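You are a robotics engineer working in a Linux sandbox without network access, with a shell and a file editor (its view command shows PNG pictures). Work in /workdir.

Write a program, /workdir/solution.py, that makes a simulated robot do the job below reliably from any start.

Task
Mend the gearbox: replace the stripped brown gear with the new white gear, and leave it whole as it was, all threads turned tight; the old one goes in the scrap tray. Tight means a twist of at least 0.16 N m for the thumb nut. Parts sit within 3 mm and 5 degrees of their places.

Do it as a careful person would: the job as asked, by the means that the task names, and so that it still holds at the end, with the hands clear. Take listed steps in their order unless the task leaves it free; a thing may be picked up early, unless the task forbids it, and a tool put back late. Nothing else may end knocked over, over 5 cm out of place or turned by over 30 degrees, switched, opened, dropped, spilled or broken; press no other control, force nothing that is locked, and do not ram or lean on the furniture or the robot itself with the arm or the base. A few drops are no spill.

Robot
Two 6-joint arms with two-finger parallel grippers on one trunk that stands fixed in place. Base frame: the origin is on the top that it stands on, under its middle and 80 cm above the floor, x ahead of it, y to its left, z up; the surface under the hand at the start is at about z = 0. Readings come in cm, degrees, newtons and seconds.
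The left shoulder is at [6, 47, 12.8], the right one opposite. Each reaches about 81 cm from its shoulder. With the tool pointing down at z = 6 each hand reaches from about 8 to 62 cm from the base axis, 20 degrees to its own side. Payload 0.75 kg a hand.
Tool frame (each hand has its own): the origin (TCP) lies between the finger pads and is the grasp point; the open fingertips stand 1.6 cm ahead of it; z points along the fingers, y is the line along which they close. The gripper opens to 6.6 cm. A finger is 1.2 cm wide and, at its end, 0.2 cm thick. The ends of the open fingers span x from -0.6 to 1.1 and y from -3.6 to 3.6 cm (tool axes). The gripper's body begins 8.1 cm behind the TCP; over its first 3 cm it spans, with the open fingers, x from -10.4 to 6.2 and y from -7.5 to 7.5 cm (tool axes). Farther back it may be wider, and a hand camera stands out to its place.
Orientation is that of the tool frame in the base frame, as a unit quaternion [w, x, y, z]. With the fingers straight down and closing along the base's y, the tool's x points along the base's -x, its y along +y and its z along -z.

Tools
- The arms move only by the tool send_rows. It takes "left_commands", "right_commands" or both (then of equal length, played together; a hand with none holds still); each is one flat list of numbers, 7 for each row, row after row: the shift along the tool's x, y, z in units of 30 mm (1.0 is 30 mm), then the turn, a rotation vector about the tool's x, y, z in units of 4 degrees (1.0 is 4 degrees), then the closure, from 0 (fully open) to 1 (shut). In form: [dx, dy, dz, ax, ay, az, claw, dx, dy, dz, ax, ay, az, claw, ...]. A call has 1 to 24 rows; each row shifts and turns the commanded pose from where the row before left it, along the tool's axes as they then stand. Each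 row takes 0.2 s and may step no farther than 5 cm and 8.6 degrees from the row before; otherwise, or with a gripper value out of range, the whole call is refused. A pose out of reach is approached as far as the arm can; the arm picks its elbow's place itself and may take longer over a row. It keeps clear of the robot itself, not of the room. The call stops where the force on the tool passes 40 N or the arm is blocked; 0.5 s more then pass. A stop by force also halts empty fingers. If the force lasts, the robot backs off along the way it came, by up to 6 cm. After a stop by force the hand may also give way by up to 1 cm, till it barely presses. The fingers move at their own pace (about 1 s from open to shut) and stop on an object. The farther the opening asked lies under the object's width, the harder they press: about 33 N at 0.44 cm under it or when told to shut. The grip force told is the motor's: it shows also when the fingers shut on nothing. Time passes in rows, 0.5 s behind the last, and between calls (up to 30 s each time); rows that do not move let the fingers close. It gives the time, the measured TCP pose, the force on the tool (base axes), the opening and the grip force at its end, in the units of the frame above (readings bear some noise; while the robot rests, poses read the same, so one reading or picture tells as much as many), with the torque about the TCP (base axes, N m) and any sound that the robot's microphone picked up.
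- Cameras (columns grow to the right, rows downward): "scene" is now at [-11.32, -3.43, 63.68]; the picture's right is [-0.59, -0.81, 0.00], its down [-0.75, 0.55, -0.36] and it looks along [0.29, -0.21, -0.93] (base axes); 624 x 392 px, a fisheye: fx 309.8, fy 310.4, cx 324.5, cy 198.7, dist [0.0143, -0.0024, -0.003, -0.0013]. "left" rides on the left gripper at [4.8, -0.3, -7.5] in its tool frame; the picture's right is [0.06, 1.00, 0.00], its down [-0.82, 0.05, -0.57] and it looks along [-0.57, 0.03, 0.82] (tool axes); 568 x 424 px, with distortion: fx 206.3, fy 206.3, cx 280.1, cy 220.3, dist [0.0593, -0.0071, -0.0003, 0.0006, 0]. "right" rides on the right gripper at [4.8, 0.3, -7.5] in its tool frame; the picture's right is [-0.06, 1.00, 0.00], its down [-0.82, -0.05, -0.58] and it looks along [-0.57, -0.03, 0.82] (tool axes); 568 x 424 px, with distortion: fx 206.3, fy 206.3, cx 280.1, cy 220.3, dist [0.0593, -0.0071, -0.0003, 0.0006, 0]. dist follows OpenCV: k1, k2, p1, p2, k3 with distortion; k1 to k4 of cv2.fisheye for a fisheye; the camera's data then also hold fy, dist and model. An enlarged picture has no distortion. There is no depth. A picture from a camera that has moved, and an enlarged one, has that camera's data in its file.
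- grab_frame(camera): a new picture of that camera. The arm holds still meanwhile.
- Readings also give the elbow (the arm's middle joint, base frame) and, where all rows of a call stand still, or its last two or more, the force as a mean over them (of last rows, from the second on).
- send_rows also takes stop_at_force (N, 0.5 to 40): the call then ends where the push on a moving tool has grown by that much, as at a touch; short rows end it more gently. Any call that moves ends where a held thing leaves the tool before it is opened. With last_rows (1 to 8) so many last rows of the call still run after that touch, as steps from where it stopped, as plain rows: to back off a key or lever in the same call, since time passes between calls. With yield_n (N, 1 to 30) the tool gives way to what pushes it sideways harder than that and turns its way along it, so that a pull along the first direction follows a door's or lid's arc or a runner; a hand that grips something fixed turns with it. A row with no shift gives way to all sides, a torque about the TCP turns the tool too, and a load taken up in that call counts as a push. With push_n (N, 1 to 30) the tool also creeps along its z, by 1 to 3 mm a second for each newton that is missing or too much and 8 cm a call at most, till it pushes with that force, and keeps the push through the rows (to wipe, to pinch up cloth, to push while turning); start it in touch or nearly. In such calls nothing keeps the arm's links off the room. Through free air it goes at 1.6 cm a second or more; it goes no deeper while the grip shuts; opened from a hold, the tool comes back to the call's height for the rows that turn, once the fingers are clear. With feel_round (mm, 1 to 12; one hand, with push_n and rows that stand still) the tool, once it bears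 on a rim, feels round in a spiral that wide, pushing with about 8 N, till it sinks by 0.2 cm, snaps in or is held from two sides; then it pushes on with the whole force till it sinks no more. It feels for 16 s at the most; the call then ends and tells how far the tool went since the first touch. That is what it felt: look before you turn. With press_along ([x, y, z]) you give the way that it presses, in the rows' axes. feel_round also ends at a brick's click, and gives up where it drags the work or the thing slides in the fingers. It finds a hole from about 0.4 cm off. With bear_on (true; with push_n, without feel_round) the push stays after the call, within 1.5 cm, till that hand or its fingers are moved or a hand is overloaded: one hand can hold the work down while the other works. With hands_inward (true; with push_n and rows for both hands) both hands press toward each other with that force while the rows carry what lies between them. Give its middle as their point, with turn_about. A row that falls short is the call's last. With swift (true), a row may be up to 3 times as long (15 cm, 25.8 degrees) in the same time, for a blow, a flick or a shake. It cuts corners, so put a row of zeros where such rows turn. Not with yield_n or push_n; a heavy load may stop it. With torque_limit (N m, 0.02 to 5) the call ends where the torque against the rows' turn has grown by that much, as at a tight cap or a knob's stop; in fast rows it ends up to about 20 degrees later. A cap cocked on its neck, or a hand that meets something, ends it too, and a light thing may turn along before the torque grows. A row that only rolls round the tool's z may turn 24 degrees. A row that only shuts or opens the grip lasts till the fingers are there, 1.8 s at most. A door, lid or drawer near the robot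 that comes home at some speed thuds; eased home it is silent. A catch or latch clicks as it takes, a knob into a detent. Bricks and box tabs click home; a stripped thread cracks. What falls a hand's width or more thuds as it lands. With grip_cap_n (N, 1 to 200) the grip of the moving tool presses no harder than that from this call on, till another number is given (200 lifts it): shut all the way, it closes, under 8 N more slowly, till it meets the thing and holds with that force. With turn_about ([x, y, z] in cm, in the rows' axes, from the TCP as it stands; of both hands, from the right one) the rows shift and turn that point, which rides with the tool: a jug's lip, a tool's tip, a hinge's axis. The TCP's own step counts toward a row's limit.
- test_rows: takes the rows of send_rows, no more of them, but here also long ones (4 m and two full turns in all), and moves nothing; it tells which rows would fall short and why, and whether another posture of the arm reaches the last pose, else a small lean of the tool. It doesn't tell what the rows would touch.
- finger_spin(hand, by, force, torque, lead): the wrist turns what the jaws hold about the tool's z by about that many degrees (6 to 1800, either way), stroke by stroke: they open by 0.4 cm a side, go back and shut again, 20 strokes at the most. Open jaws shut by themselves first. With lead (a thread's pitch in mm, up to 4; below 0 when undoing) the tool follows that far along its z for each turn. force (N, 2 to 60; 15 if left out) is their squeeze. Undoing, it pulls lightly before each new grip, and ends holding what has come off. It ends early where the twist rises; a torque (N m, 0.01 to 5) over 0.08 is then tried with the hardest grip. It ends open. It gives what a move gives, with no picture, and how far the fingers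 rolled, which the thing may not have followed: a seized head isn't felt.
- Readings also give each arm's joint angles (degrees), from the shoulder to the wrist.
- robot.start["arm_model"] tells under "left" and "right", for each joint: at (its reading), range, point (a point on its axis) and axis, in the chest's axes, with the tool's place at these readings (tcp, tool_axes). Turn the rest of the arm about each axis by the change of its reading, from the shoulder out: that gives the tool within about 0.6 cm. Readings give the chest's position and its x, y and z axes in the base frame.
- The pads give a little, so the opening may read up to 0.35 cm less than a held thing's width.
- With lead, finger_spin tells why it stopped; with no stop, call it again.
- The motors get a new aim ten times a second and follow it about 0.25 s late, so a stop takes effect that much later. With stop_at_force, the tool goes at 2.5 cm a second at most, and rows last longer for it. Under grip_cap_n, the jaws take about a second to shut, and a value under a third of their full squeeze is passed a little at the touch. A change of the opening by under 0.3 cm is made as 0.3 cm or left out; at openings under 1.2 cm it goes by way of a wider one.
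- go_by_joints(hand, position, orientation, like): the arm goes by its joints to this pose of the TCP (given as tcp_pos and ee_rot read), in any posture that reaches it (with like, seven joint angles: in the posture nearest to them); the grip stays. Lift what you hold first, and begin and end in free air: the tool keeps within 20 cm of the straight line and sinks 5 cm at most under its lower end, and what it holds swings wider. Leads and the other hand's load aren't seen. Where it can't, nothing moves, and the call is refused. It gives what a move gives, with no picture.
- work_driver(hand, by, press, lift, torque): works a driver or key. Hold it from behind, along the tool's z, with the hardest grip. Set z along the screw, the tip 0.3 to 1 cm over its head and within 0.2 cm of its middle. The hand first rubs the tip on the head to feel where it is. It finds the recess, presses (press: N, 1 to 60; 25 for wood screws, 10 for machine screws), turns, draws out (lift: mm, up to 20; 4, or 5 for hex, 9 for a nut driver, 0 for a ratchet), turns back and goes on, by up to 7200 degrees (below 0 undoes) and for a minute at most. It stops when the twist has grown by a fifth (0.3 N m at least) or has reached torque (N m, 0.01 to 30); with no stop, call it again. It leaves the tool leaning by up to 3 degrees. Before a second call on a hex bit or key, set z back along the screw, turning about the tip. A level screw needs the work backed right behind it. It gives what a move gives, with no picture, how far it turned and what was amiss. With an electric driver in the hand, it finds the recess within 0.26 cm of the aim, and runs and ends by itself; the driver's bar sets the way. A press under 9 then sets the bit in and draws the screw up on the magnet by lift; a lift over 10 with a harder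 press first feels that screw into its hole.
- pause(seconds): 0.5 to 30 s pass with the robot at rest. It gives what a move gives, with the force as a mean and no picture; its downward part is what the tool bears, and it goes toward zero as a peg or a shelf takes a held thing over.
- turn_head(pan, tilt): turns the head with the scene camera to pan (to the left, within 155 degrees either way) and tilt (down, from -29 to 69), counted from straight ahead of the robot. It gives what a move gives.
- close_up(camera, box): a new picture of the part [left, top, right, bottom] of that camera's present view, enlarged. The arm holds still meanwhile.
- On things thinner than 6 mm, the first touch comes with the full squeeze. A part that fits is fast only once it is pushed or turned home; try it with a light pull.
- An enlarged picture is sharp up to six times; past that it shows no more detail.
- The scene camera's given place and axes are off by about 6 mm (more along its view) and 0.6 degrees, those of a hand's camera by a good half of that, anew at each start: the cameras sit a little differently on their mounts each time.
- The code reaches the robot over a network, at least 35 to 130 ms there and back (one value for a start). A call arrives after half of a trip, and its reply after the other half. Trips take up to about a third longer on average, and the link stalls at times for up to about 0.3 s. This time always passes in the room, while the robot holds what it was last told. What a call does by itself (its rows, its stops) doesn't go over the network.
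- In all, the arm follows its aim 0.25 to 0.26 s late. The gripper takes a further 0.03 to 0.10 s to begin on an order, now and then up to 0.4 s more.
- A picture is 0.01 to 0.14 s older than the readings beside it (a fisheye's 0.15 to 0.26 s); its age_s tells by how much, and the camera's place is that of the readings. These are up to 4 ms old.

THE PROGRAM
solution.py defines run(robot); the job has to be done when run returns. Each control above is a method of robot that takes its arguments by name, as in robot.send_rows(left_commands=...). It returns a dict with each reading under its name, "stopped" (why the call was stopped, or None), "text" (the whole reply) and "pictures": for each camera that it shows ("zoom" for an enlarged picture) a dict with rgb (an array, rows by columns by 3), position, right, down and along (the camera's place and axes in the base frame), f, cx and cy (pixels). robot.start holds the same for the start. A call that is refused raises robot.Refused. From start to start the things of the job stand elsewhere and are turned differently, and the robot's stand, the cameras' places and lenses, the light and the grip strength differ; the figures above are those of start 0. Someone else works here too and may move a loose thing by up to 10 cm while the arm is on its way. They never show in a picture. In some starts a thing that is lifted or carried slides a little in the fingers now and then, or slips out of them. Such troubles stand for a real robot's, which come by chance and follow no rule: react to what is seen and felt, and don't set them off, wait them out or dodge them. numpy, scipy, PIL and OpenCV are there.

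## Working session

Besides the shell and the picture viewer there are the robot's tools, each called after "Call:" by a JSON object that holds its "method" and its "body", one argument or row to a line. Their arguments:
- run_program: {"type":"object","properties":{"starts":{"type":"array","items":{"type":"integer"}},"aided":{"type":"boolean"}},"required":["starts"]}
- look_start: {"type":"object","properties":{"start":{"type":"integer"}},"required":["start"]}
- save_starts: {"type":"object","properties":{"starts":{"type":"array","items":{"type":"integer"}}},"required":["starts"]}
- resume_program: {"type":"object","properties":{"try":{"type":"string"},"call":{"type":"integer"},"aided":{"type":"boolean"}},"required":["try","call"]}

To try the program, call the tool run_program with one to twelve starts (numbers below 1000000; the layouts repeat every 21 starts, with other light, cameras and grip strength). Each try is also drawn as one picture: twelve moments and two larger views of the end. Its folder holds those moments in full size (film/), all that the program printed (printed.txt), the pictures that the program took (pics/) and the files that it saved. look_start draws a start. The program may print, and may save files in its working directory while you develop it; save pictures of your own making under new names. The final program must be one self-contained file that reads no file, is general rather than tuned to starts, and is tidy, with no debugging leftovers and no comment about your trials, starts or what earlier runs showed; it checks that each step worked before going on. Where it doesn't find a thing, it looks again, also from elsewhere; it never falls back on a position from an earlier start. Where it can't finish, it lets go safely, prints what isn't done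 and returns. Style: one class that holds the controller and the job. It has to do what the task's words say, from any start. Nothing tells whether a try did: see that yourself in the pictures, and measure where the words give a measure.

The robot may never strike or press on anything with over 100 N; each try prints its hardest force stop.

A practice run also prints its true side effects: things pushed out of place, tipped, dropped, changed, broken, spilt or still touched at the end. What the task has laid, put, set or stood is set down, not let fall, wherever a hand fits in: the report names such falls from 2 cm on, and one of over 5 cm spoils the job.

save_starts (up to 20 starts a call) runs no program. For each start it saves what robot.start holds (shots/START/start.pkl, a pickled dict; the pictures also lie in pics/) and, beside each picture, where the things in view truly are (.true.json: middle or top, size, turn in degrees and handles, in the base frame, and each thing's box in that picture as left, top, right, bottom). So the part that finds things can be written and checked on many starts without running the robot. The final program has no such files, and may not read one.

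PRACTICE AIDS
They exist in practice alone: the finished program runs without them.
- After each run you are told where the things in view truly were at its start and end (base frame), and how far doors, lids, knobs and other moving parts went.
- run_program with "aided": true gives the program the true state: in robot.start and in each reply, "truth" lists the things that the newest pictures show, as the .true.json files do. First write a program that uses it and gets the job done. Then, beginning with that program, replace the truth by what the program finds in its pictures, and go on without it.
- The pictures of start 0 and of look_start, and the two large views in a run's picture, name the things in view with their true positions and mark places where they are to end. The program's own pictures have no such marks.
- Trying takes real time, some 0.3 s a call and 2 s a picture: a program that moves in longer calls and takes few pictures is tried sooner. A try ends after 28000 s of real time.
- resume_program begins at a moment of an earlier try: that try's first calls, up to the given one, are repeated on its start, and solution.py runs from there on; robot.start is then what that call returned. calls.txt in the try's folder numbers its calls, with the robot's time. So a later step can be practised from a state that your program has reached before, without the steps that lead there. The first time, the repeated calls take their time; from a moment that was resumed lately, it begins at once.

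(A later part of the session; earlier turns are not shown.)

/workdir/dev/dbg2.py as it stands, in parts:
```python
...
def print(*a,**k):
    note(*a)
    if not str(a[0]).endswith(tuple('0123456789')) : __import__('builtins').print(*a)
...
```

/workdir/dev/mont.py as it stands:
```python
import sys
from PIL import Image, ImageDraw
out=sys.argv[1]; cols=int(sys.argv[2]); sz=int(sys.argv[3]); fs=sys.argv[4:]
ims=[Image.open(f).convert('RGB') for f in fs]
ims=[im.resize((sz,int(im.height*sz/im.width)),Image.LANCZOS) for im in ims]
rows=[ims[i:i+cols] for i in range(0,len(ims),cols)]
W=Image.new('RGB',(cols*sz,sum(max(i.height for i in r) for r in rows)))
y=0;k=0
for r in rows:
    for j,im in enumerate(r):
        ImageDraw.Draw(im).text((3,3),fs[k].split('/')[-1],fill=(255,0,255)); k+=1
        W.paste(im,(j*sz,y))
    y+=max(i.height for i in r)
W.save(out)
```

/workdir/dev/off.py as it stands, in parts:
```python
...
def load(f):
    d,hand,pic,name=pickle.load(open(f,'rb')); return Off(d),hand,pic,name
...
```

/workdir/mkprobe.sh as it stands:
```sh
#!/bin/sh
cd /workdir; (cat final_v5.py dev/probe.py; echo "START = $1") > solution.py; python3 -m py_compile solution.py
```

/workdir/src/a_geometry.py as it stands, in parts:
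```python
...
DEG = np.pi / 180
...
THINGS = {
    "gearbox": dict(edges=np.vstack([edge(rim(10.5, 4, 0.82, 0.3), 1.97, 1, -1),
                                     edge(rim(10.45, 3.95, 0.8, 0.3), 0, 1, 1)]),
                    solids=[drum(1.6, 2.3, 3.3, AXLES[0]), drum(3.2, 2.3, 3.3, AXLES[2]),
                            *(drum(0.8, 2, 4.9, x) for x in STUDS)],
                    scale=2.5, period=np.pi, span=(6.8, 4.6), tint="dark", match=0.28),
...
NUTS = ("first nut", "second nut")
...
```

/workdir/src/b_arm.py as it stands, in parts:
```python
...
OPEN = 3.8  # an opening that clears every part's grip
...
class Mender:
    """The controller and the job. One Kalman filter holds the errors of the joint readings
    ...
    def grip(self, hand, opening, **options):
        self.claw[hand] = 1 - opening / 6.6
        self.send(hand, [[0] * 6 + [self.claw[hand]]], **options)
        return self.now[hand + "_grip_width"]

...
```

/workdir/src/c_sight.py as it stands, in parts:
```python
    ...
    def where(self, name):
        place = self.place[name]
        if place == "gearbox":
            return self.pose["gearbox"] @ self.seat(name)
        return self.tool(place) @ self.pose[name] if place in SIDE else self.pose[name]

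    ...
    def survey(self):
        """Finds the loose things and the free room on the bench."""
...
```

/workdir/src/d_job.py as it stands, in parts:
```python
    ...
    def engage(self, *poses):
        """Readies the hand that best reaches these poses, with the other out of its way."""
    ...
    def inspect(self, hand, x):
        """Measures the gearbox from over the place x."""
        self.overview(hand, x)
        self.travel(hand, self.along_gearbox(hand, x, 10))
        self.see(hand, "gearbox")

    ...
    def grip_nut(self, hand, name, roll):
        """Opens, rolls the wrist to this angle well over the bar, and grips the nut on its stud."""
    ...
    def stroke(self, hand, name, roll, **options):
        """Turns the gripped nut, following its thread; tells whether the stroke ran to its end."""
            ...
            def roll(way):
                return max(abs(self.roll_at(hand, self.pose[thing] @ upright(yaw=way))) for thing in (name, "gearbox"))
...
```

View /tmp/m243.png

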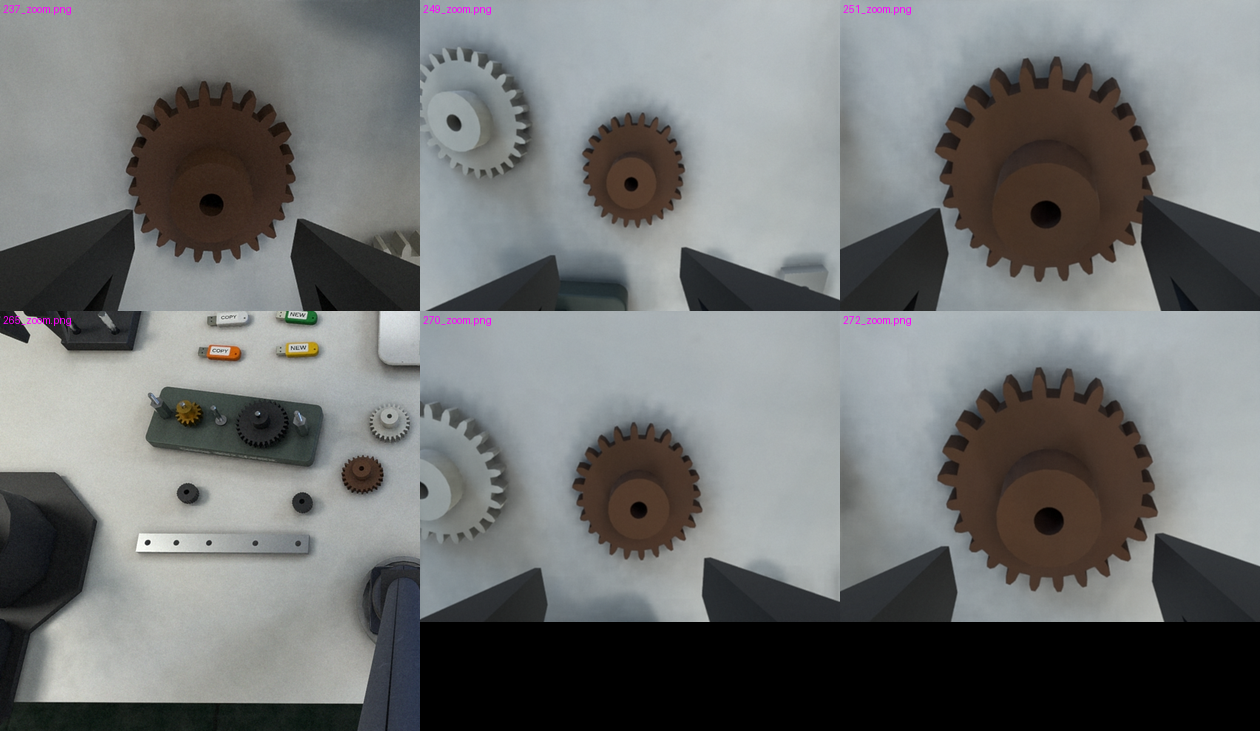

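Call:
{"method": "run_program", "body": {
  "starts": [246,247,248,249,250,251,252,253,254,255,256,257]
}}

```text
start 246: the program ran to its end; ended at 767 s after 539 calls; force stops 0; side effects: none; picture: runs/036_start246/film.png
truly, at the start (base frame, cm): gearbox base middle [18.8, -10.1, 3.4], turned -113.0 degrees; brass pinion middle [20.9, -5.1, 3.5], turned -113.0 degrees; white gear middle [9.1, 7.5, 1.2], turned -54.0 degrees; black output wheel middle [17.3, -13.6, 3.5], turned -113.0 degrees; bearing bar middle [18.8, -10.1, 5.3], turned -113.0 degrees; thumb nut middle [22.3, -2.0, 6.4], turned -113.0 degrees; thumb nut middle [15.4, -18.2, 6.4], turned -113.0 degrees; stripped brown gear middle [19.5, -8.6, 3.5], turned -106.0 degrees; scrap tray top [0.0, -21.0, 0.4], turned -90.0 degrees; spray bottle trigger middle [38.7, -49.1, 22.5], turned to -0.0 degrees (shut 0.0, open 20.0); dowel pin middle [41.6, 39.1, 2.9], turned -90.0 degrees; dowel pin middle [36.4, 39.1, 2.9], turned -90.0 degrees; dowel pin middle [41.6, 33.9, 2.9], turned -90.0 degrees; spray bottle middle [40.0, -52.5, 13.5], turned -70.0 degrees; dowel pin middle [36.4, 33.9, 2.9], turned -90.0 degrees; pin stand middle [39.0, 36.5, 0.9], turned -90.0 degrees
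truly, at the end (base frame, cm): gearbox base middle [18.8, -10.1, 3.4], turned -113.0 degrees; brass pinion middle [20.9, -5.1, 3.5], turned -113.0 degrees; white gear middle [19.5, -8.7, 3.5], turned -165.0 degrees; black output wheel middle [17.3, -13.6, 3.5], turned -113.0 degrees; bearing bar middle [18.8, -10.2, 5.3], turned -113.0 degrees; thumb nut middle [22.3, -2.0, 6.3], turned -172.0 degrees; thumb nut middle [15.4, -18.2, 6.3], turned -173.0 degrees; stripped brown gear middle [0.0, -21.2, 1.6], turned -75.0 degrees; scrap tray top [0.0, -21.0, 0.4], turned -90.0 degrees; dowel pin middle [36.4, 33.9, 2.9], turned -90.0 degrees; dowel pin middle [36.4, 39.1, 2.9], turned -90.0 degrees; pin stand middle [39.0, 36.5, 0.9], turned -90.0 degrees; dowel pin middle [41.6, 33.9, 2.9], turned -90.0 degrees; sponge middle [26.0, -52.0, 1.6]; dowel pin middle [41.6, 39.1, 2.9], turned -90.0 degrees; steel parts dish middle [39.0, -29.0, 2.1], turned -90.0 degrees
truly, parts that move: spray bottle trigger turns from 0 (shut) to 20 (open) degrees: -0 at the start, -0 to -0 on the way, -0 at the end; bench scale tare button slides from 0 (shut) to 2 (open) mm: -0 at the start, -0 to -0 on the way, -0 at the end
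Trouble: the second nut isn't seen where it should be.
The gearbox is mended.

start 247: the program ran to its end; ended at 788 s after 565 calls; force stops 0; side effects: none; picture: runs/036_start247/film.png
truly, at the start (base frame, cm): gearbox base middle [19.2, -10.2, 3.4], turned -134.0 degrees; brass pinion middle [22.9, -6.3, 3.5], turned -134.0 degrees; white gear middle [25.8, 6.1, 1.2], turned -161.0 degrees; black output wheel middle [16.5, -13.0, 3.5], turned -134.0 degrees; bearing bar middle [19.2, -10.2, 5.3], turned -134.0 degrees; thumb nut middle [25.3, -3.9, 6.4], turned -134.0 degrees; thumb nut middle [13.1, -16.6, 6.4], turned -134.0 degrees; stripped brown gear middle [20.3, -9.1, 3.5], turned -126.0 degrees; scrap tray top [0.0, -16.0, 0.4], turned -90.0 degrees; spray bottle trigger middle [38.7, -44.1, 22.5], turned to -0.0 degrees (shut 0.0, open 20.0); bench scale tare button middle [33.9, -10.5, 1.9], slid to -0.0 (shut 0.0, open 0.2); bench scale middle [42.5, -5.0, 0.9], turned -90.0 degrees; usb stick middle [34.5, 14.5, 0.4], turned -87.0 degrees; usb stick middle [40.0, 15.0, 0.4], turned -96.0 degrees; usb stick middle [45.5, 15.0, 0.4], turned -82.0 degrees; spray bottle middle [40.0, -47.5, 13.5], turned -70.0 degrees
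truly, at the end (base frame, cm): gearbox base middle [19.2, -10.4, 3.4], turned -135.0 degrees; brass pinion middle [23.1, -6.5, 3.5], turned -135.0 degrees; white gear middle [20.4, -9.3, 3.5], turned 143.0 degrees; black output wheel middle [16.6, -13.1, 3.5], turned -135.0 degrees; bearing bar middle [19.2, -10.4, 5.3], turned -135.0 degrees; thumb nut middle [25.4, -4.1, 6.3], turned -174.0 degrees; thumb nut middle [13.0, -16.6, 6.3], turned 76.0 degrees; stripped brown gear middle [0.2, -16.1, 1.6], turned -76.0 degrees; scrap tray top [0.0, -16.0, 0.4], turned -90.0 degrees; dowel pin middle [36.4, 38.9, 2.9], turned -90.0 degrees; sponge middle [26.0, -47.0, 1.6]; dowel pin middle [36.4, 44.1, 2.9], turned -90.0 degrees; spray bottle middle [40.0, -47.5, 13.5], turned -70.0 degrees; usb stick middle [34.0, 25.0, 0.4], turned -94.0 degrees; dowel pin middle [41.6, 38.9, 2.9], turned -90.0 degrees; pin stand middle [39.0, 41.5, 0.9], turned -90.0 degrees
truly, parts that move: spray bottle trigger turns from 0 (shut) to 20 (open) degrees: -0 at the start, -0 to -0 on the way, -0 at the end; bench scale tare button slides from 0 (shut) to 2 (open) mm: -0 at the start, -0 to -0 on the way, -0 at the end
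Trouble: the first nut isn't seen where it should be.
The gearbox is mended.

start 248: the program ran to its end; ended at 726 s after 513 calls; force stops 0; side effects: none; picture: runs/036_start248/film.png
truly, at the start (base frame, cm): gearbox base middle [14.1, -21.5, 3.4], turned -104.0 degrees; brass pinion middle [15.5, -16.3, 3.5], turned -104.0 degrees; white gear middle [21.2, 14.2, 1.2], turned -99.0 degrees; black output wheel middle [13.2, -25.2, 3.5], turned -104.0 degrees; bearing bar middle [14.1, -21.5, 5.3], turned -104.0 degrees; thumb nut middle [16.3, -13.0, 6.4], turned -104.0 degrees; thumb nut middle [11.9, -30.1, 6.4], turned -104.0 degrees; stripped brown gear middle [14.5, -20.0, 3.5], turned -97.0 degrees; scrap tray top [0.0, -21.0, 0.4], turned -90.0 degrees; spray bottle trigger middle [38.7, -49.1, 22.5], turned to -0.0 degrees (shut 0.0, open 20.0); spray bottle middle [40.0, -52.5, 13.5], turned -70.0 degrees; dowel pin middle [41.6, 39.1, 2.9], turned -90.0 degrees; dowel pin middle [36.4, 39.1, 2.9], turned -90.0 degrees; dowel pin middle [41.6, 33.9, 2.9], turned -90.0 degrees; dowel pin middle [36.4, 33.9, 2.9], turned -90.0 degrees; pin stand middle [39.0, 36.5, 0.9], turned -90.0 degrees
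truly, at the end (base frame, cm): gearbox base middle [14.1, -21.5, 3.4], turned -104.0 degrees; brass pinion middle [15.5, -16.3, 3.5], turned -104.0 degrees; white gear middle [14.5, -20.0, 3.5], turned -112.0 degrees; black output wheel middle [13.2, -25.2, 3.5], turned -104.0 degrees; bearing bar middle [14.1, -21.6, 5.3], turned -104.0 degrees; thumb nut middle [16.3, -13.0, 6.3], turned -150.0 degrees; thumb nut middle [11.9, -30.1, 6.3], turned -159.0 degrees; stripped brown gear middle [0.0, -21.2, 1.6], turned -75.0 degrees; scrap tray top [0.0, -21.0, 0.4], turned -90.0 degrees; dowel pin middle [36.4, 33.9, 2.9], turned -90.0 degrees; dowel pin middle [36.4, 39.1, 2.9], turned -90.0 degrees; pin stand middle [39.0, 36.5, 0.9], turned -90.0 degrees; sponge middle [26.0, -52.0, 1.6]; dowel pin middle [41.6, 33.9, 2.9], turned -90.0 degrees; steel parts dish middle [39.0, -29.0, 2.1], turned -90.0 degrees; dowel pin middle [41.6, 39.1, 2.9], turned -90.0 degrees
truly, parts that move: spray bottle trigger turns from 0 (shut) to 20 (open) degrees: -0 at the start, -0 to -0 on the way, -0 at the end; index table disc turns from 0 (shut) to 360 (open) degrees: 0 at the start, 0 to 0 on the way, 0 at the end; bench scale tare button slides from 0 (shut) to 2 (open) mm: -0 at the start, -0 to -0 on the way, -0 at the end
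The gearbox is mended.

start 249: the program ran to its end; ended at 754 s after 538 calls; force stops 0; side effects: none; picture: runs/036_start249/film.png
truly, at the start (base frame, cm): gearbox base middle [22.8, -16.6, 3.4], turned -95.0 degrees; brass pinion middle [23.2, -11.1, 3.5], turned -95.0 degrees; white gear middle [6.0, 19.7, 1.2], turned -130.0 degrees; black output wheel middle [22.5, -20.4, 3.5], turned -95.0 degrees; bearing bar middle [22.8, -16.6, 5.3], turned -95.0 degrees; thumb nut middle [23.5, -7.8, 6.4], turned -95.0 degrees; thumb nut middle [22.1, -25.3, 6.4], turned -95.0 degrees; stripped brown gear middle [22.9, -15.0, 3.5], turned -87.0 degrees; scrap tray top [0.0, -21.0, 0.4], turned -90.0 degrees; dowel pin middle [41.6, 39.1, 2.9], turned -90.0 degrees; dowel pin middle [36.4, 39.1, 2.9], turned -90.0 degrees; dowel pin middle [41.6, 33.9, 2.9], turned -90.0 degrees; spray bottle middle [40.0, -52.5, 13.5], turned -70.0 degrees; dowel pin middle [36.4, 33.9, 2.9], turned -90.0 degrees; pin stand middle [39.0, 36.5, 0.9], turned -90.0 degrees; steel parts dish middle [39.0, -29.0, 2.1], turned -90.0 degrees
truly, at the end (base frame, cm): gearbox base middle [22.8, -16.6, 3.4], turned -94.0 degrees; brass pinion middle [23.2, -11.1, 3.5], turned -94.0 degrees; white gear middle [22.9, -15.0, 3.5], turned -117.0 degrees; black output wheel middle [22.5, -20.4, 3.5], turned -94.0 degrees; bearing bar middle [22.8, -16.6, 5.3], turned -94.0 degrees; thumb nut middle [23.5, -7.8, 6.3], turned -140.0 degrees; thumb nut middle [22.1, -25.3, 6.3], turned -138.0 degrees; stripped brown gear middle [-0.1, -21.0, 1.6], turned -74.0 degrees; scrap tray top [0.0, -21.0, 0.4], turned -90.0 degrees; dowel pin middle [36.4, 33.9, 2.9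], turned -90.0 degrees; dowel pin middle [36.4, 39.1, 2.9], turned -90.0 degrees; pin stand middle [39.0, 36.5, 0.9], turned -90.0 degrees; dowel pin middle [41.6, 33.9, 2.9], turned -90.0 degrees; steel parts dish middle [39.0, -29.0, 2.1], turned -90.0 degrees; sponge middle [26.0, -52.0, 1.6]; dowel pin middle [41.6, 39.1, 2.9], turned -90.0 degrees
truly, parts that move: bench scale tare button slides from 0 (shut) to 2 (open) mm: -0 at the start, -0 to -0 on the way, -0 at the end
Trouble: the white gear isn't seen where it should be.
The gearbox is mended.

start 250: the program ran to its end; ended at 821 s after 572 calls; force stops 0; side effects: none; picture: runs/036_start250/film.png
truly, at the start (base frame, cm): gearbox base middle [18.3, -12.7, 3.4], turned -51.0 degrees; white gear middle [8.6, 7.6, 1.2], turned 146.0 degrees; black output wheel middle [20.7, -15.7, 3.5], turned -51.0 degrees; bearing bar middle [18.3, -12.7, 5.3], turned -51.0 degrees; thumb nut middle [12.8, -5.8, 6.4], turned -51.0 degrees; thumb nut middle [23.8, -19.6, 6.4], turned -51.0 degrees; stripped brown gear middle [17.3, -11.4, 3.5], turned -44.0 degrees; scrap tray top [0.0, -21.0, 0.4], turned -90.0 degrees; spray bottle trigger middle [38.7, -49.1, 22.5], turned to -0.0 degrees (shut 0.0, open 20.0); spray bottle middle [40.0, -52.5, 13.5], turned -70.0 degrees; usb stick middle [34.5, 9.5, 0.4], turned -87.0 degrees; bench scale tare button middle [33.9, -15.5, 1.9], slid to -0.0 (shut 0.0, open 0.2); usb stick middle [40.0, 10.0, 0.4], turned -96.0 degrees; bench scale middle [42.5, -10.0, 0.9], turned -90.0 degrees; usb stick middle [45.5, 10.0, 0.4], turned -82.0 degrees; usb stick middle [34.0, 20.0, 0.4], turned -94.0 degrees
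truly, at the end (base frame, cm): gearbox base middle [18.3, -12.7, 3.4], turned -51.0 degrees; white gear middle [17.3, -11.5, 3.5], turned -118.0 degrees; black output wheel middle [20.6, -15.7, 3.5], turned -51.0 degrees; bearing bar middle [18.2, -12.7, 5.3], turned -51.0 degrees; thumb nut middle [12.8, -5.8, 6.3], turned -66.0 degrees; thumb nut middle [23.8, -19.6, 6.3], turned -35.0 degrees; stripped brown gear middle [0.1, -21.1, 1.6], turned -74.0 degrees; scrap tray top [0.0, -21.0, 0.4], turned -90.0 degrees; dowel pin middle [36.4, 33.9, 2.9], turned -90.0 degrees; dowel pin middle [36.4, 39.1, 2.9], turned -90.0 degrees; pin stand middle [39.0, 36.5, 0.9], turned -90.0 degrees; dowel pin middle [41.6, 33.9, 2.9], turned -90.0 degrees; steel parts dish middle [39.0, -29.0, 2.1], turned -90.0 degrees; sponge middle [26.0, -52.0, 1.6]; dowel pin middle [41.6, 39.1, 2.9], turned -90.0 degrees; spray bottle middle [40.0, -52.5, 13.5], turned -70.0 degrees
truly, parts that move: spray bottle trigger turns from 0 (shut) to 20 (open) degrees: -0 at the start, -0 to -0 on the way, -0 at the end; bench scale tare button slides from 0 (shut) to 2 (open) mm: -0 at the start, -0 to -0 on the way, -0 at the end
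Trouble: the white gear isn't seen where it should be.
The gearbox is mended.

start 251: the program ran to its end; ended at 818 s after 559 calls; force stops 0; side effects: none; picture: runs/036_start251/film.png
truly, at the start (base frame, cm): gearbox base middle [15.1, -9.4, 3.4], turned -72.0 degrees; white gear middle [21.8, 14.9, 1.2], turned -66.0 degrees; black output wheel middle [16.3, -13.0, 3.5], turned -72.0 degrees; bearing bar middle [15.1, -9.4, 5.3], turned -72.0 degrees; thumb nut middle [12.4, -1.0, 6.4], turned -72.0 degrees; thumb nut middle [17.9, -17.8, 6.4], turned -72.0 degrees; stripped brown gear middle [14.6, -7.9, 3.5], turned -64.0 degrees; scrap tray top [0.0, -21.0, 0.4], turned -90.0 degrees; dowel pin middle [41.6, 39.1, 2.9], turned -90.0 degrees; dowel pin middle [36.4, 39.1, 2.9], turned -90.0 degrees; spray bottle trigger middle [38.7, -49.1, 22.5], turned to -0.0 degrees (shut 0.0, open 20.0); dowel pin middle [41.6, 33.9, 2.9], turned -90.0 degrees; dowel pin middle [36.4, 33.9, 2.9], turned -90.0 degrees; pin stand middle [39.0, 36.5, 0.9], turned -90.0 degrees; spray bottle middle [40.0, -52.5, 13.5], turned -70.0 degrees; usb stick middle [39.5, 19.5, 0.4], turned -85.0 degrees
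truly, at the end (base frame, cm): gearbox base middle [15.1, -9.4, 3.4], turned -72.0 degrees; white gear middle [14.6, -7.9, 3.5], turned -50.0 degrees; black output wheel middle [16.2, -13.0, 3.5], turned -72.0 degrees; bearing bar middle [15.1, -9.5, 5.3], turned -72.0 degrees; thumb nut middle [12.4, -1.1, 6.3], turned -131.0 degrees; thumb nut middle [17.8, -17.8, 6.3], turned -102.0 degrees; stripped brown gear middle [0.0, -21.1, 1.6], turned -75.0 degrees; scrap tray top [0.0, -21.0, 0.4], turned -90.0 degrees; dowel pin middle [36.4, 33.9, 2.9], turned -90.0 degrees; dowel pin middle [36.4, 39.1, 2.9], turned -90.0 degrees; sponge middle [26.0, -52.0, 1.6]; pin stand middle [39.0, 36.5, 0.9], turned -90.0 degrees; steel parts dish middle [39.0, -29.0, 2.1], turned -90.0 degrees; dowel pin middle [41.6, 33.9, 2.9], turned -90.0 degrees; dowel pin middle [41.6, 39.1, 2.9], turned -90.0 degrees; spray bottle middle [40.0, -52.5, 13.5], turned -70.0 degrees
truly, parts that move: spray bottle trigger turns from 0 (shut) to 20 (open) degrees: -0 at the start, -0 to -0 on the way, -0 at the end; bench scale tare button slides from 0 (shut) to 2 (open) mm: -0 at the start, -0 to -0 on the way, -0 at the end
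Trouble: the bar slipped out of the fingers.
Trouble: the fingers meet something at the bar.
The gearbox is mended.

start 252: the program ran to its end; ended at 767 s after 542 calls; force stops 0; side effects: none; picture: runs/036_start252/film.png
truly, at the start (base frame, cm): gearbox base middle [19.4, -9.4, 3.4], turned -101.0 degrees; brass pinion middle [20.5, -4.1, 3.5], turned -101.0 degrees; white gear middle [15.1, 19.3, 1.2], turned 13.0 degrees; black output wheel middle [18.7, -13.1, 3.5], turned -101.0 degrees; bearing bar middle [19.4, -9.4, 5.3], turned -101.0 degrees; thumb nut middle [21.2, -0.8, 6.4], turned -101.0 degrees; thumb nut middle [17.7, -18.0, 6.4], turned -101.0 degrees; stripped brown gear middle [19.7, -7.8, 3.5], turned -94.0 degrees; scrap tray top [0.0, -21.0, 0.4], turned -90.0 degrees; dowel pin middle [41.6, 39.1, 2.9], turned -90.0 degrees; dowel pin middle [36.4, 39.1, 2.9], turned -90.0 degrees; dowel pin middle [41.6, 33.9, 2.9], turned -90.0 degrees; dowel pin middle [36.4, 33.9, 2.9], turned -90.0 degrees; pin stand middle [39.0, 36.5, 0.9], turned -90.0 degrees; spray bottle trigger middle [38.7, -49.1, 22.5], turned to -0.0 degrees (shut 0.0, open 20.0); usb stick middle [39.5, 19.5, 0.4], turned -85.0 degrees
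truly, at the end (base frame, cm): gearbox base middle [19.4, -9.4, 3.4], turned -102.0 degrees; brass pinion middle [20.5, -4.1, 3.5], turned -102.0 degrees; white gear middle [19.7, -7.8, 3.5], turned -4.0 degrees; black output wheel middle [18.7, -13.1, 3.5], turned -102.0 degrees; bearing bar middle [19.4, -9.5, 5.3], turned -102.0 degrees; thumb nut middle [21.2, -0.8, 6.3], turned -178.0 degrees; thumb nut middle [17.7, -18.0, 6.3], turned 143.0 degrees; stripped brown gear middle [-0.1, -20.9, 1.6], turned -75.0 degrees; scrap tray top [0.0, -21.0, 0.4], turned -90.0 degrees; dowel pin middle [36.4, 33.9, 2.9], turned -90.0 degrees; dowel pin middle [36.4, 39.1, 2.9], turned -90.0 degrees; pin stand middle [39.0, 36.5, 0.9], turned -90.0 degrees; dowel pin middle [41.6, 33.9, 2.9], turned -90.0 degrees; sponge middle [26.0, -52.0, 1.6]; dowel pin middle [41.6, 39.1, 2.9], turned -90.0 degrees; steel parts dish middle [39.0, -29.0, 2.1], turned -90.0 degrees
truly, parts that move: spray bottle trigger turns from 0 (shut) to 20 (open) degrees: -0 at the start, -0 to -0 on the way, -0 at the end; bench scale tare button slides from 0 (shut) to 2 (open) mm: -0 at the start, -0 to -0 on the way, -0 at the end
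The gearbox is mended.

start 253: the program ran to its end; ended at 697 s after 494 calls; force stops 0; side effects: none; picture: runs/036_start253/film.png
truly, at the start (base frame, cm): gearbox base middle [18.0, -4.0, 3.4], turned -110.0 degrees; brass pinion middle [19.8, 1.1, 3.5], turned -110.0 degrees; white gear middle [3.7, -12.4, 1.2], turned -106.0 degrees; black output wheel middle [16.7, -7.6, 3.5], turned -110.0 degrees; bearing bar middle [18.0, -4.0, 5.3], turned -110.0 degrees; thumb nut middle [20.9, 4.3, 6.4], turned -110.0 degrees; thumb nut middle [15.0, -12.3, 6.4], turned -110.0 degrees; stripped brown gear middle [18.5, -2.5, 3.5], turned -102.0 degrees; scrap tray top [14.0, -30.2, 0.4], turned 80.0 degrees; bench scale tare button middle [33.9, -35.5, 1.9], slid to -0.0 (shut 0.0, open 0.2); steel parts dish middle [39.0, -49.0, 2.1], turned -90.0 degrees; scrap tray middle [14.0, -30.2, 1.3], turned 80.0 degrees; bench scale middle [42.5, -30.0, 0.9], turned -90.0 degrees; spray bottle trigger middle [38.7, -69.1, 22.5], turned to -0.0 degrees (shut 0.0, open 20.0); dowel pin middle [41.6, 19.1, 2.9], turned -90.0 degrees; dowel pin middle [36.4, 19.1, 2.9], turned -90.0 degrees
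truly, at the end (base frame, cm): gearbox base middle [18.0, -4.0, 3.4], turned -110.0 degrees; brass pinion middle [19.8, 1.1, 3.5], turned -110.0 degrees; white gear middle [18.5, -2.5, 3.5], turned 18.0 degrees; black output wheel middle [16.7, -7.6, 3.5], turned -110.0 degrees; bearing bar middle [17.9, -4.1, 5.3], turned -110.0 degrees; thumb nut middle [20.9, 4.2, 6.3], turned 130.0 degrees; thumb nut middle [15.0, -12.3, 6.3], turned 179.0 degrees; stripped brown gear middle [14.3, -30.0, 1.6], turned -100.0 degrees; scrap tray top [14.0, -30.2, 0.4], turned 80.0 degrees; bench scale tare button middle [33.9, -35.5, 1.9], slid to -0.0 (shut 0.0, open 0.2); scrap tray middle [14.0, -30.2, 1.3], turned 80.0 degrees; dowel pin middle [36.4, 19.1, 2.9], turned -90.0 degrees; bench scale middle [42.5, -30.0, 0.9], turned -90.0 degrees; steel parts dish middle [39.0, -49.0, 2.1], turned -90.0 degrees; dowel pin middle [41.6, 19.1, 2.9], turned -90.0 degrees; pin stand middle [39.0, 16.5, 0.9], turned -90.0 degrees
truly, parts that move: bench scale tare button slides from 0 (shut) to 2 (open) mm: -0 at the start, -0 to -0 on the way, -0 at the end; spray bottle trigger turns from 0 (shut) to 20 (open) degrees: -0 at the start, -0 to -0 on the way, -0 at the end
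The gearbox is mended.

start 254: the program ran to its end; ended at 778 s after 539 calls; force stops 0; side effects: none; picture: runs/036_start254/film.png
truly, at the start (base frame, cm): gearbox base middle [17.4, 6.3, 3.4], turned -49.0 degrees; brass pinion middle [13.8, 10.4, 3.5], turned -49.0 degrees; white gear middle [4.7, 22.7, 1.2], turned -62.0 degrees; black output wheel middle [19.9, 3.5, 3.5], turned -49.0 degrees; bearing bar middle [17.4, 6.3, 5.3], turned -49.0 degrees; thumb nut middle [11.5, 12.9, 6.4], turned -49.0 degrees; thumb nut middle [23.2, -0.3, 6.4], turned -49.0 degrees; stripped brown gear middle [16.3, 7.5, 3.5], turned -41.0 degrees; scrap tray top [10.6, -19.9, 0.4], turned -109.0 degrees; bench scale tare button middle [33.9, -15.5, 1.9], slid to -0.0 (shut 0.0, open 0.2); bench scale middle [42.5, -10.0, 0.9], turned -90.0 degrees; usb stick middle [34.5, 9.5, 0.4], turned -87.0 degrees; usb stick middle [40.0, 10.0, 0.4], turned -96.0 degrees; usb stick middle [45.5, 10.0, 0.4], turned -82.0 degrees; steel parts dish middle [39.0, -29.0, 2.1], turned -90.0 degrees; usb stick middle [34.0, 20.0, 0.4], turned -94.0 degrees
truly, at the end (base frame, cm): gearbox base middle [17.4, 6.4, 3.4], turned -48.0 degrees; brass pinion middle [13.8, 10.5, 3.5], turned -48.0 degrees; white gear middle [16.3, 7.6, 3.5], turned -26.0 degrees; black output wheel middle [19.9, 3.6, 3.5], turned -48.0 degrees; bearing bar middle [17.4, 6.4, 5.3], turned -48.0 degrees; thumb nut middle [11.5, 13.0, 6.3], turned -93.0 degrees; thumb nut middle [23.3, -0.1, 6.3], turned -122.0 degrees; stripped brown gear middle [10.6, -20.0, 1.6], turned -79.0 degrees; scrap tray top [10.6, -19.9, 0.4], turned -109.0 degrees; dowel pin middle [36.4, 33.9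, 2.9], turned -90.0 degrees; dowel pin middle [36.4, 39.1, 2.9], turned -90.0 degrees; sponge middle [26.0, -52.0, 1.6]; pin stand middle [39.0, 36.5, 0.9], turned -90.0 degrees; steel parts dish middle [39.0, -29.0, 2.1], turned -90.0 degrees; dowel pin middle [41.6, 33.9, 2.9], turned -90.0 degrees; dowel pin middle [41.6, 39.1, 2.9], turned -90.0 degrees
truly, parts that move: bench scale tare button slides from 0 (shut) to 2 (open) mm: -0 at the start, -0 to -0 on the way, -0 at the end; spray bottle trigger turns from 0 (shut) to 20 (open) degrees: -0 at the start, -0 to -0 on the way, -0 at the end
The gearbox is mended.

start 255: the program ran to its end; ended at 748 s after 552 calls; force stops 0; side effects: none; picture: runs/036_start255/film.png
truly, at the start (base frame, cm): gearbox base middle [18.6, 5.0, 3.4], turned -71.0 degrees; brass pinion middle [16.8, 10.1, 3.5], turned -71.0 degrees; white gear middle [6.3, 26.6, 1.2], turned 45.0 degrees; black output wheel middle [19.9, 1.4, 3.5], turned -71.0 degrees; bearing bar middle [18.6, 5.0, 5.3], turned -71.0 degrees; thumb nut middle [15.7, 13.3, 6.4], turned -71.0 degrees; thumb nut middle [21.5, -3.4, 6.4], turned -71.0 degrees; stripped brown gear middle [18.1, 6.5, 3.5], turned -63.0 degrees; scrap tray top [0.0, -16.0, 0.4], turned -90.0 degrees; bench scale tare button middle [33.9, -10.5, 1.9], slid to -0.0 (shut 0.0, open 0.2); usb stick middle [34.0, 25.0, 0.4], turned -94.0 degrees; bench scale middle [42.5, -5.0, 0.9], turned -90.0 degrees; usb stick middle [39.5, 24.5, 0.4], turned -85.0 degrees; usb stick middle [34.5, 14.5, 0.4], turned -87.0 degrees; usb stick middle [40.0, 15.0, 0.4], turned -96.0 degrees; usb stick middle [45.0, 25.0, 0.4], turned -102.0 degrees
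truly, at the end (base frame, cm): gearbox base middle [18.5, 4.9, 3.4], turned -72.0 degrees; brass pinion middle [16.8, 10.0, 3.5], turned -71.0 degrees; white gear middle [18.0, 6.4, 3.5], turned 40.0 degrees; black output wheel middle [19.7, 1.3, 3.5], turned -72.0 degrees; bearing bar middle [18.5, 4.9, 5.3], turned -72.0 degrees; thumb nut middle [15.8, 13.3, 6.3], turned -147.0 degrees; thumb nut middle [21.3, -3.4, 6.3], turned -86.0 degrees; stripped brown gear middle [-0.1, -16.1, 1.6], turned 0.0 degrees; scrap tray top [0.0, -16.0, 0.4], turned -90.0 degrees; spray bottle trigger middle [38.7, -44.1, 22.5], turned to -0.0 degrees (shut 0.0, open 20.0); dowel pin middle [36.4, 38.9, 2.9], turned -90.0 degrees; sponge middle [26.0, -47.0, 1.6]; spray bottle middle [40.0, -47.5, 13.5], turned -70.0 degrees; usb stick middle [34.0, 25.0, 0.4], turned -94.0 degrees; dowel pin middle [41.6, 38.9, 2.9], turned -90.0 degrees; pin stand middle [39.0, 41.5, 0.9], turned -90.0 degrees
truly, parts that move: bench scale tare button slides from 0 (shut) to 2 (open) mm: -0 at the start, -0 to -0 on the way, -0 at the end; spray bottle trigger turns from 0 (shut) to 20 (open) degrees: -0 at the start, -0 to -0 on the way, -0 at the end
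The gearbox is mended.

start 256: the program ran to its end; ended at 753 s after 555 calls; force stops 0; side effects: none; picture: runs/036_start256/film.png
truly, at the start (base frame, cm): gearbox base middle [22.5, -15.2, 3.4], turned -100.0 degrees; brass pinion middle [23.4, -9.9, 3.5], turned -100.0 degrees; white gear middle [21.1, 17.3, 1.2], turned -65.0 degrees; black output wheel middle [21.8, -19.0, 3.5], turned -100.0 degrees; bearing bar middle [22.5, -15.2, 5.3], turned -100.0 degrees; thumb nut middle [24.0, -6.6, 6.4], turned -100.0 degrees; thumb nut middle [20.9, -23.9, 6.4], turned -100.0 degrees; stripped brown gear middle [22.7, -13.6, 3.5], turned -93.0 degrees; scrap tray top [0.0, -21.0, 0.4], turned -90.0 degrees; spray bottle trigger middle [38.7, -49.1, 22.5], turned to -0.0 degrees (shut 0.0, open 20.0); usb stick middle [34.5, 9.5, 0.4], turned -87.0 degrees; bench scale tare button middle [33.9, -15.5, 1.9], slid to -0.0 (shut 0.0, open 0.2); usb stick middle [40.0, 10.0, 0.4], turned -96.0 degrees; bench scale middle [42.5, -10.0, 0.9], turned -90.0 degrees; usb stick middle [45.5, 10.0, 0.4], turned -82.0 degrees; usb stick middle [34.0, 20.0, 0.4], turned -94.0 degrees
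truly, at the end (base frame, cm): gearbox base middle [22.4, -15.2, 3.4], turned -100.0 degrees; brass pinion middle [23.4, -9.9, 3.5], turned -100.0 degrees; white gear middle [22.7, -13.7, 3.5], turned -63.0 degrees; black output wheel middle [21.8, -19.0, 3.5], turned -100.0 degrees; bearing bar middle [22.4, -15.3, 5.3], turned -100.0 degrees; thumb nut middle [24.0, -6.6, 6.3], turned -144.0 degrees; thumb nut middle [20.9, -23.9, 6.3], turned -143.0 degrees; stripped brown gear middle [-0.1, -20.7, 1.6], turned -75.0 degrees; scrap tray top [0.0, -21.0, 0.4], turned -90.0 degrees; dowel pin middle [36.4, 33.9, 2.9], turned -90.0 degrees; dowel pin middle [36.4, 39.1, 2.9], turned -90.0 degrees; pin stand middle [39.0, 36.5, 0.9], turned -90.0 degrees; sponge middle [26.0, -52.0, 1.6]; dowel pin middle [41.6, 33.9, 2.9], turned -90.0 degrees; steel parts dish middle [39.0, -29.0, 2.1], turned -90.0 degrees; dowel pin middle [41.6, 39.1, 2.9], turned -90.0 degrees
truly, parts that move: spray bottle trigger turns from 0 (shut) to 20 (open) degrees: -0 at the start, -0 to -0 on the way, -0 at the end; bench scale tare button slides from 0 (shut) to 2 (open) mm: -0 at the start, -0 to -0 on the way, -0 at the end
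Trouble: the white gear isn't seen where it should be.
The gearbox is mended.

start 257: the program ran to its end; ended at 740 s after 520 calls; force stops 0; side effects: none; picture: runs/036_start257/film.png
truly, at the start (base frame, cm): gearbox base middle [21.3, 9.7, 3.4], turned -85.0 degrees; brass pinion middle [20.8, 15.1, 3.5], turned -85.0 degrees; white gear middle [1.0, 17.7, 1.2], turned -66.0 degrees; black output wheel middle [21.6, 5.9, 3.5], turned -85.0 degrees; bearing bar middle [21.3, 9.7, 5.3], turned -85.0 degrees; thumb nut middle [20.5, 18.4, 6.4], turned -85.0 degrees; thumb nut middle [22.1, 0.9, 6.4], turned -85.0 degrees; stripped brown gear middle [21.1, 11.3, 3.5], turned -77.0 degrees; scrap tray top [0.0, -21.0, 0.4], turned -90.0 degrees; bench scale tare button middle [33.9, -15.5, 1.9], slid to -0.0 (shut 0.0, open 0.2); bench scale middle [42.5, -10.0, 0.9], turned -90.0 degrees; dowel pin middle [36.4, 33.9, 2.9], turned -90.0 degrees; usb stick middle [34.0, 20.0, 0.4], turned -94.0 degrees; dowel pin middle [41.6, 33.9, 2.9], turned -90.0 degrees; usb stick middle [34.5, 9.5, 0.4], turned -87.0 degrees; dowel pin middle [36.4, 39.1, 2.9], turned -90.0 degrees
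truly, at the end (base frame, cm): gearbox base middle [21.3, 9.7, 3.4], turned -85.0 degrees; brass pinion middle [20.8, 15.1, 3.5], turned -85.0 degrees; white gear middle [21.1, 11.3, 3.5], turned -47.0 degrees; black output wheel middle [21.6, 5.9, 3.5], turned -85.0 degrees; bearing bar middle [21.3, 9.7, 5.3], turned -85.0 degrees; thumb nut middle [20.5, 18.4, 6.3], turned 178.0 degrees; thumb nut middle [22.1, 0.9, 6.3], turned -171.0 degrees; stripped brown gear middle [0.0, -20.9, 1.6], turned -60.0 degrees; scrap tray top [0.0, -21.0, 0.4], turned -90.0 degrees; dowel pin middle [36.4, 33.9, 2.9], turned -90.0 degrees; dowel pin middle [36.4, 39.1, 2.9], turned -90.0 degrees; sponge middle [26.0, -52.0, 1.6]; steel parts dish middle [39.0, -29.0, 2.1], turned -90.0 degrees; pin stand middle [39.0, 36.5, 0.9], turned -90.0 degrees; dowel pin middle [41.6, 33.9, 2.9], turned -90.0 degrees; dowel pin middle [41.6, 39.1, 2.9], turned -90.0 degrees
truly, parts that move: bench scale tare button slides from 0 (shut) to 2 (open) mm: -0 at the start, -0 to -0 on the way, -0 at the end; spray bottle trigger turns from 0 (shut) to 20 (open) degrees: -0 at the start, -0 to -0 on the way, -0 at the end
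The gearbox is mended.
```

Call:
{"method": "save_starts", "body": {
  "starts": [248,249,250,251,252,253,254,255,256,257]
}}

```text
shots/248: start.pkl, pics/000_scene.true.json, pics/000_right.true.json, pics/000_left.true.json
shots/249: start.pkl, pics/000_scene.true.json, pics/000_right.true.json, pics/000_left.true.json
shots/250: start.pkl, pics/000_scene.true.json, pics/000_right.true.json, pics/000_left.true.json
shots/251: start.pkl, pics/000_scene.true.json, pics/000_right.true.json, pics/000_left.true.json
shots/252: start.pkl, pics/000_scene.true.json, pics/000_right.true.json, pics/000_left.true.json
shots/253: start.pkl, pics/000_scene.true.json, pics/000_right.true.json, pics/000_left.true.json
shots/254: start.pkl, pics/000_scene.true.json, pics/000_right.true.json, pics/000_left.true.json
shots/255: start.pkl, pics/000_scene.true.json, pics/000_right.true.json, pics/000_left.true.json
shots/256: start.pkl, pics/000_scene.true.json, pics/000_right.true.json, pics/000_left.true.json
shots/257: start.pkl, pics/000_scene.true.json, pics/000_right.true.json, pics/000_left.true.json
```

```bash
cd /workdir && for s in 248 249 250 251 252 253 254 255 256 257; do echo $s $(tail -1 runs/036_start$s/calls.txt); done
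cat > dev/probe.py <<'EOF'


def run(robot):
    import pickle
    resumed = dict(robot.start)
    ends = {n: float(open('/workdir/runs/036_start%d/calls.txt' % n).read().split('\n')[-2].split()[1]) for n in range(248, 258)}
    start = min(ends, key=lambda n: abs(ends[n] - resumed['t']))
    robot.start.clear()
    robot.start.update(pickle.load(open('/workdir/shots/%d/start.pkl' % start, 'rb')))
    s = Mender(robot)
    s.now.update({k: v for k, v in resumed.items() if k != 'pictures'})
    s.place.update({'white gear': 'gearbox', 'brown gear': 'tray'})
    s.survey()
    for name in NUTS:
        hand = s.engage(s.where(name)); s.inspect(hand, THINGS[name]['seat'][0])
        s.grip_nut(hand, name, -100 * DEG); T = []; r0 = s.roll(hand)
        for k in range(24):
            s.stroke(hand, name, s.roll(hand) + (2.5 if k < 12 else 10) * DEG)
            T.append(((s.roll(hand) - r0) / DEG, -s.now[hand + '_wrist_torque'][2]))
        a, t = np.array(T).T
        free = t[a > 55].mean(); first = t[:4].mean()
        line = np.polyfit(a[:12], t[:12], 1)
        print(start, name, hand, 'peak %.2f first4 %.2f line@2deg %.2f free %.2f -> net %.2f / %.2f |' % (t.max(), first, np.polyval(line, 2), free, first - free, np.polyval(line, 2) - free), ' '.join('%.2f' % v for v in t[:14]))
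        s.grip(hand, OPEN)
EOF
./mkprobe.sh 0; ls runs/036_start251/pics | grep png | tr '\n' ' '; echo; ls runs/032_start240/pics | grep png | tr '\n' ' '
```

```text
248 513 725.9 s send_rows
249 538 753.8 s send_rows
250 572 820.7 s send_rows
251 559 817.5 s send_rows
252 542 767.0 s send_rows
253 494 697.4 s send_rows
254 539 777.6 s send_rows
255 552 747.8 s send_rows
256 555 753.1 s send_rows
257 520 740.1 s send_rows
000_left.png 000_right.png 000_scene.png 006_scene.png 007_zoom.png 008_zoom.png 013_right.png 014_zoom.png 019_right.png 022_right.png 027_right.png 038_right.png 050_right.png 062_right.png 073_right.png 086_right.png 098_right.png 117_zoom.png 122_right.png 128_right.png 138_right.png 148_right.png 159_right.png 169_right.png 179_right.png 191_right.png 209_zoom.png 215_right.png 228_scene.png 229_zoom.png 230_zoom.png 234_right.png 237_right.png 238_right.png 246_right.png 255_zoom.png 262_left.png 263_zoom.png 267_zoom.png 269_zoom.png 285_zoom.png 290_right.png 294_zoom.png 296_zoom.png 302_right.png 304_right.png 305_zoom.png 324_right.png 326_right.png 337_scene.png 338_zoom.png 339_zoom.png 342_right.png 346_right.png 348_right.png 360_right.png 362_right.png 363_right.png 376_zoom.png 378_zoom.png 387_right.png 389_right.png 390_zoom.png 407_right.png 412_right.png 421_right.png 429_right.png 438_right.png 447_right.png 456_right.png 468_right.png 479_right.png 493_zoom.png 495_zoom.png 502_right.png 504_right.png 505_zoom.png 522_right.png 526_right.png 534_right.png 545_right.png 552_right.png 560_right.png 571_right.png 582_right.png 593_right.png 
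000_left.png 000_right.png 000_scene.png 006_scene.png 007_zoom.png 008_zoom.png 013_right.png 014_zoom.png 019_right.png 022_right.png 027_right.png 039_right.png 052_right.png 064_right.png 075_right.png 086_right.png 097_right.png 118_zoom.png 124_right.png 128_right.png 138_right.png 146_right.png 155_right.png 164_right.png 174_right.png 183_right.png 198_zoom.png 204_right.png 219_scene.png 220_zoom.png 221_zoom.png 225_right.png 228_right.png 229_right.png 236_right.png 245_zoom.png 252_left.png 253_zoom.png 257_zoom.png 259_zoom.png 272_zoom.png 278_zoom.png 281_zoom.png 287_right.png 289_right.png 290_zoom.png 303_right.png 305_right.png 316_right.png 318_right.png 319_right.png 336_zoom.png 338_zoom.png 346_right.png 348_right.png 349_zoom.png 364_right.png 366_right.png 367_zoom.png 376_right.png 381_right.png 391_right.png 399_right.png 408_right.png 418_right.png 428_right.png 436_right.png 447_right.png 460_zoom.png 462_zoom.png 471_right.png 473_right.png 474_zoom.png 490_right.png 494_right.png 503_right.png 511_right.png 520_right.png 528_right.png 536_right.png 546_right.png 557_right.png 
```

View /workdir/runs/036_start251/film.png

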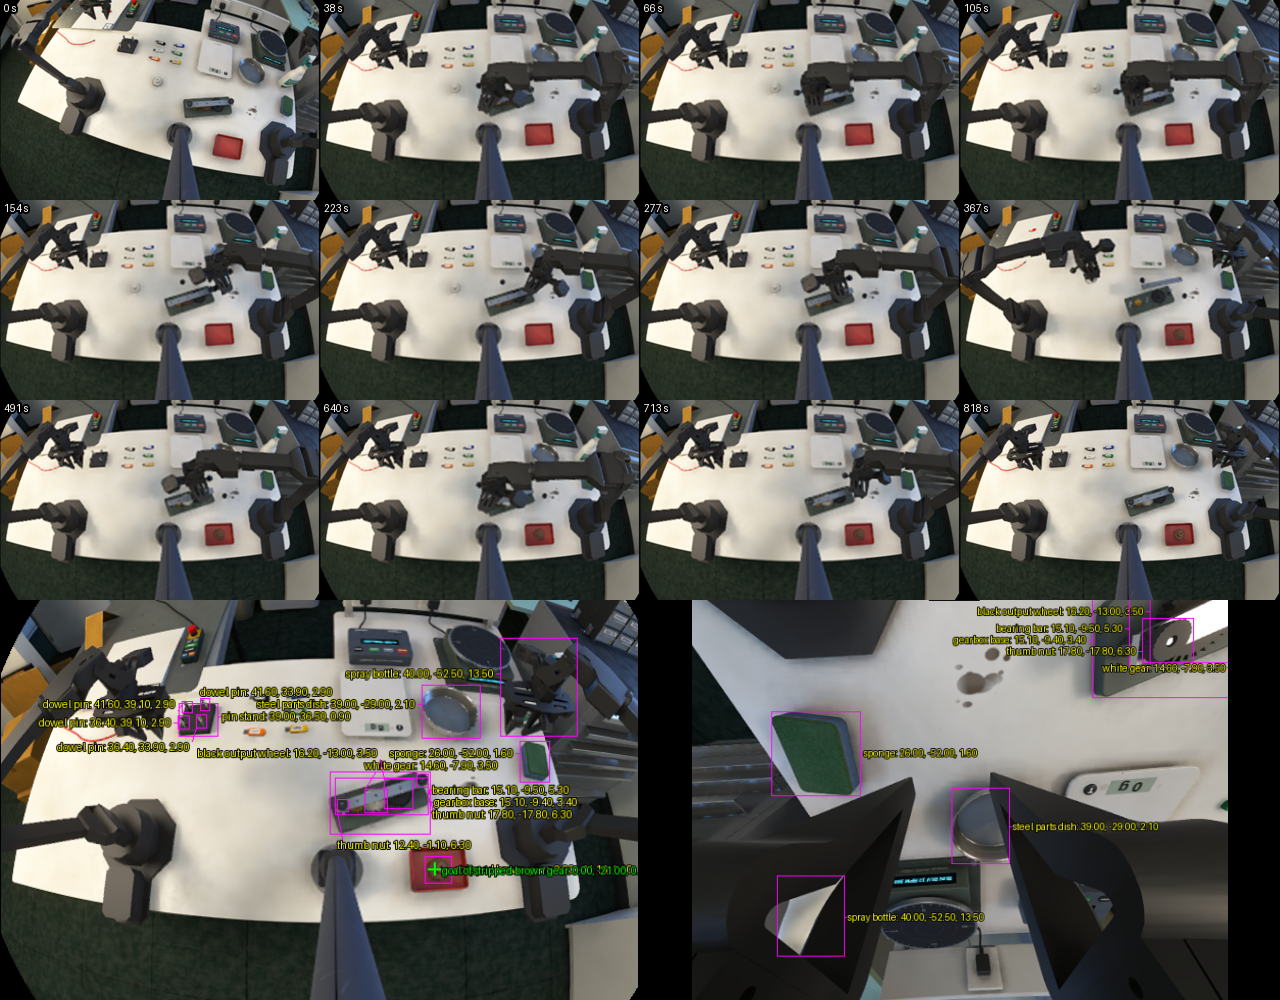

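```bash
cd /workdir/runs && python3 /workdir/dev/mont.py /tmp/m251.png 4 330 036_start251/pics/215_right.png 036_start251/pics/230_zoom.png 036_start251/pics/326_right.png 036_start251/pics/339_zoom.png 032_start240/pics/204_right.png 032_start240/pics/221_zoom.png 036_start251/pics/348_right.png 036_start251/pics/324_right.png; for s in 246 247 249 250 256; do echo $s: $(ls 036_start$s/pics | grep "scene.png"); done
```

```text
246: 000_scene.png 006_scene.png 473_scene.png
247: 000_scene.png 005_scene.png 339_scene.png
249: 000_scene.png 006_scene.png 266_scene.png
250: 000_scene.png 006_scene.png 301_scene.png
256: 000_scene.png 005_scene.png 278_scene.png
```

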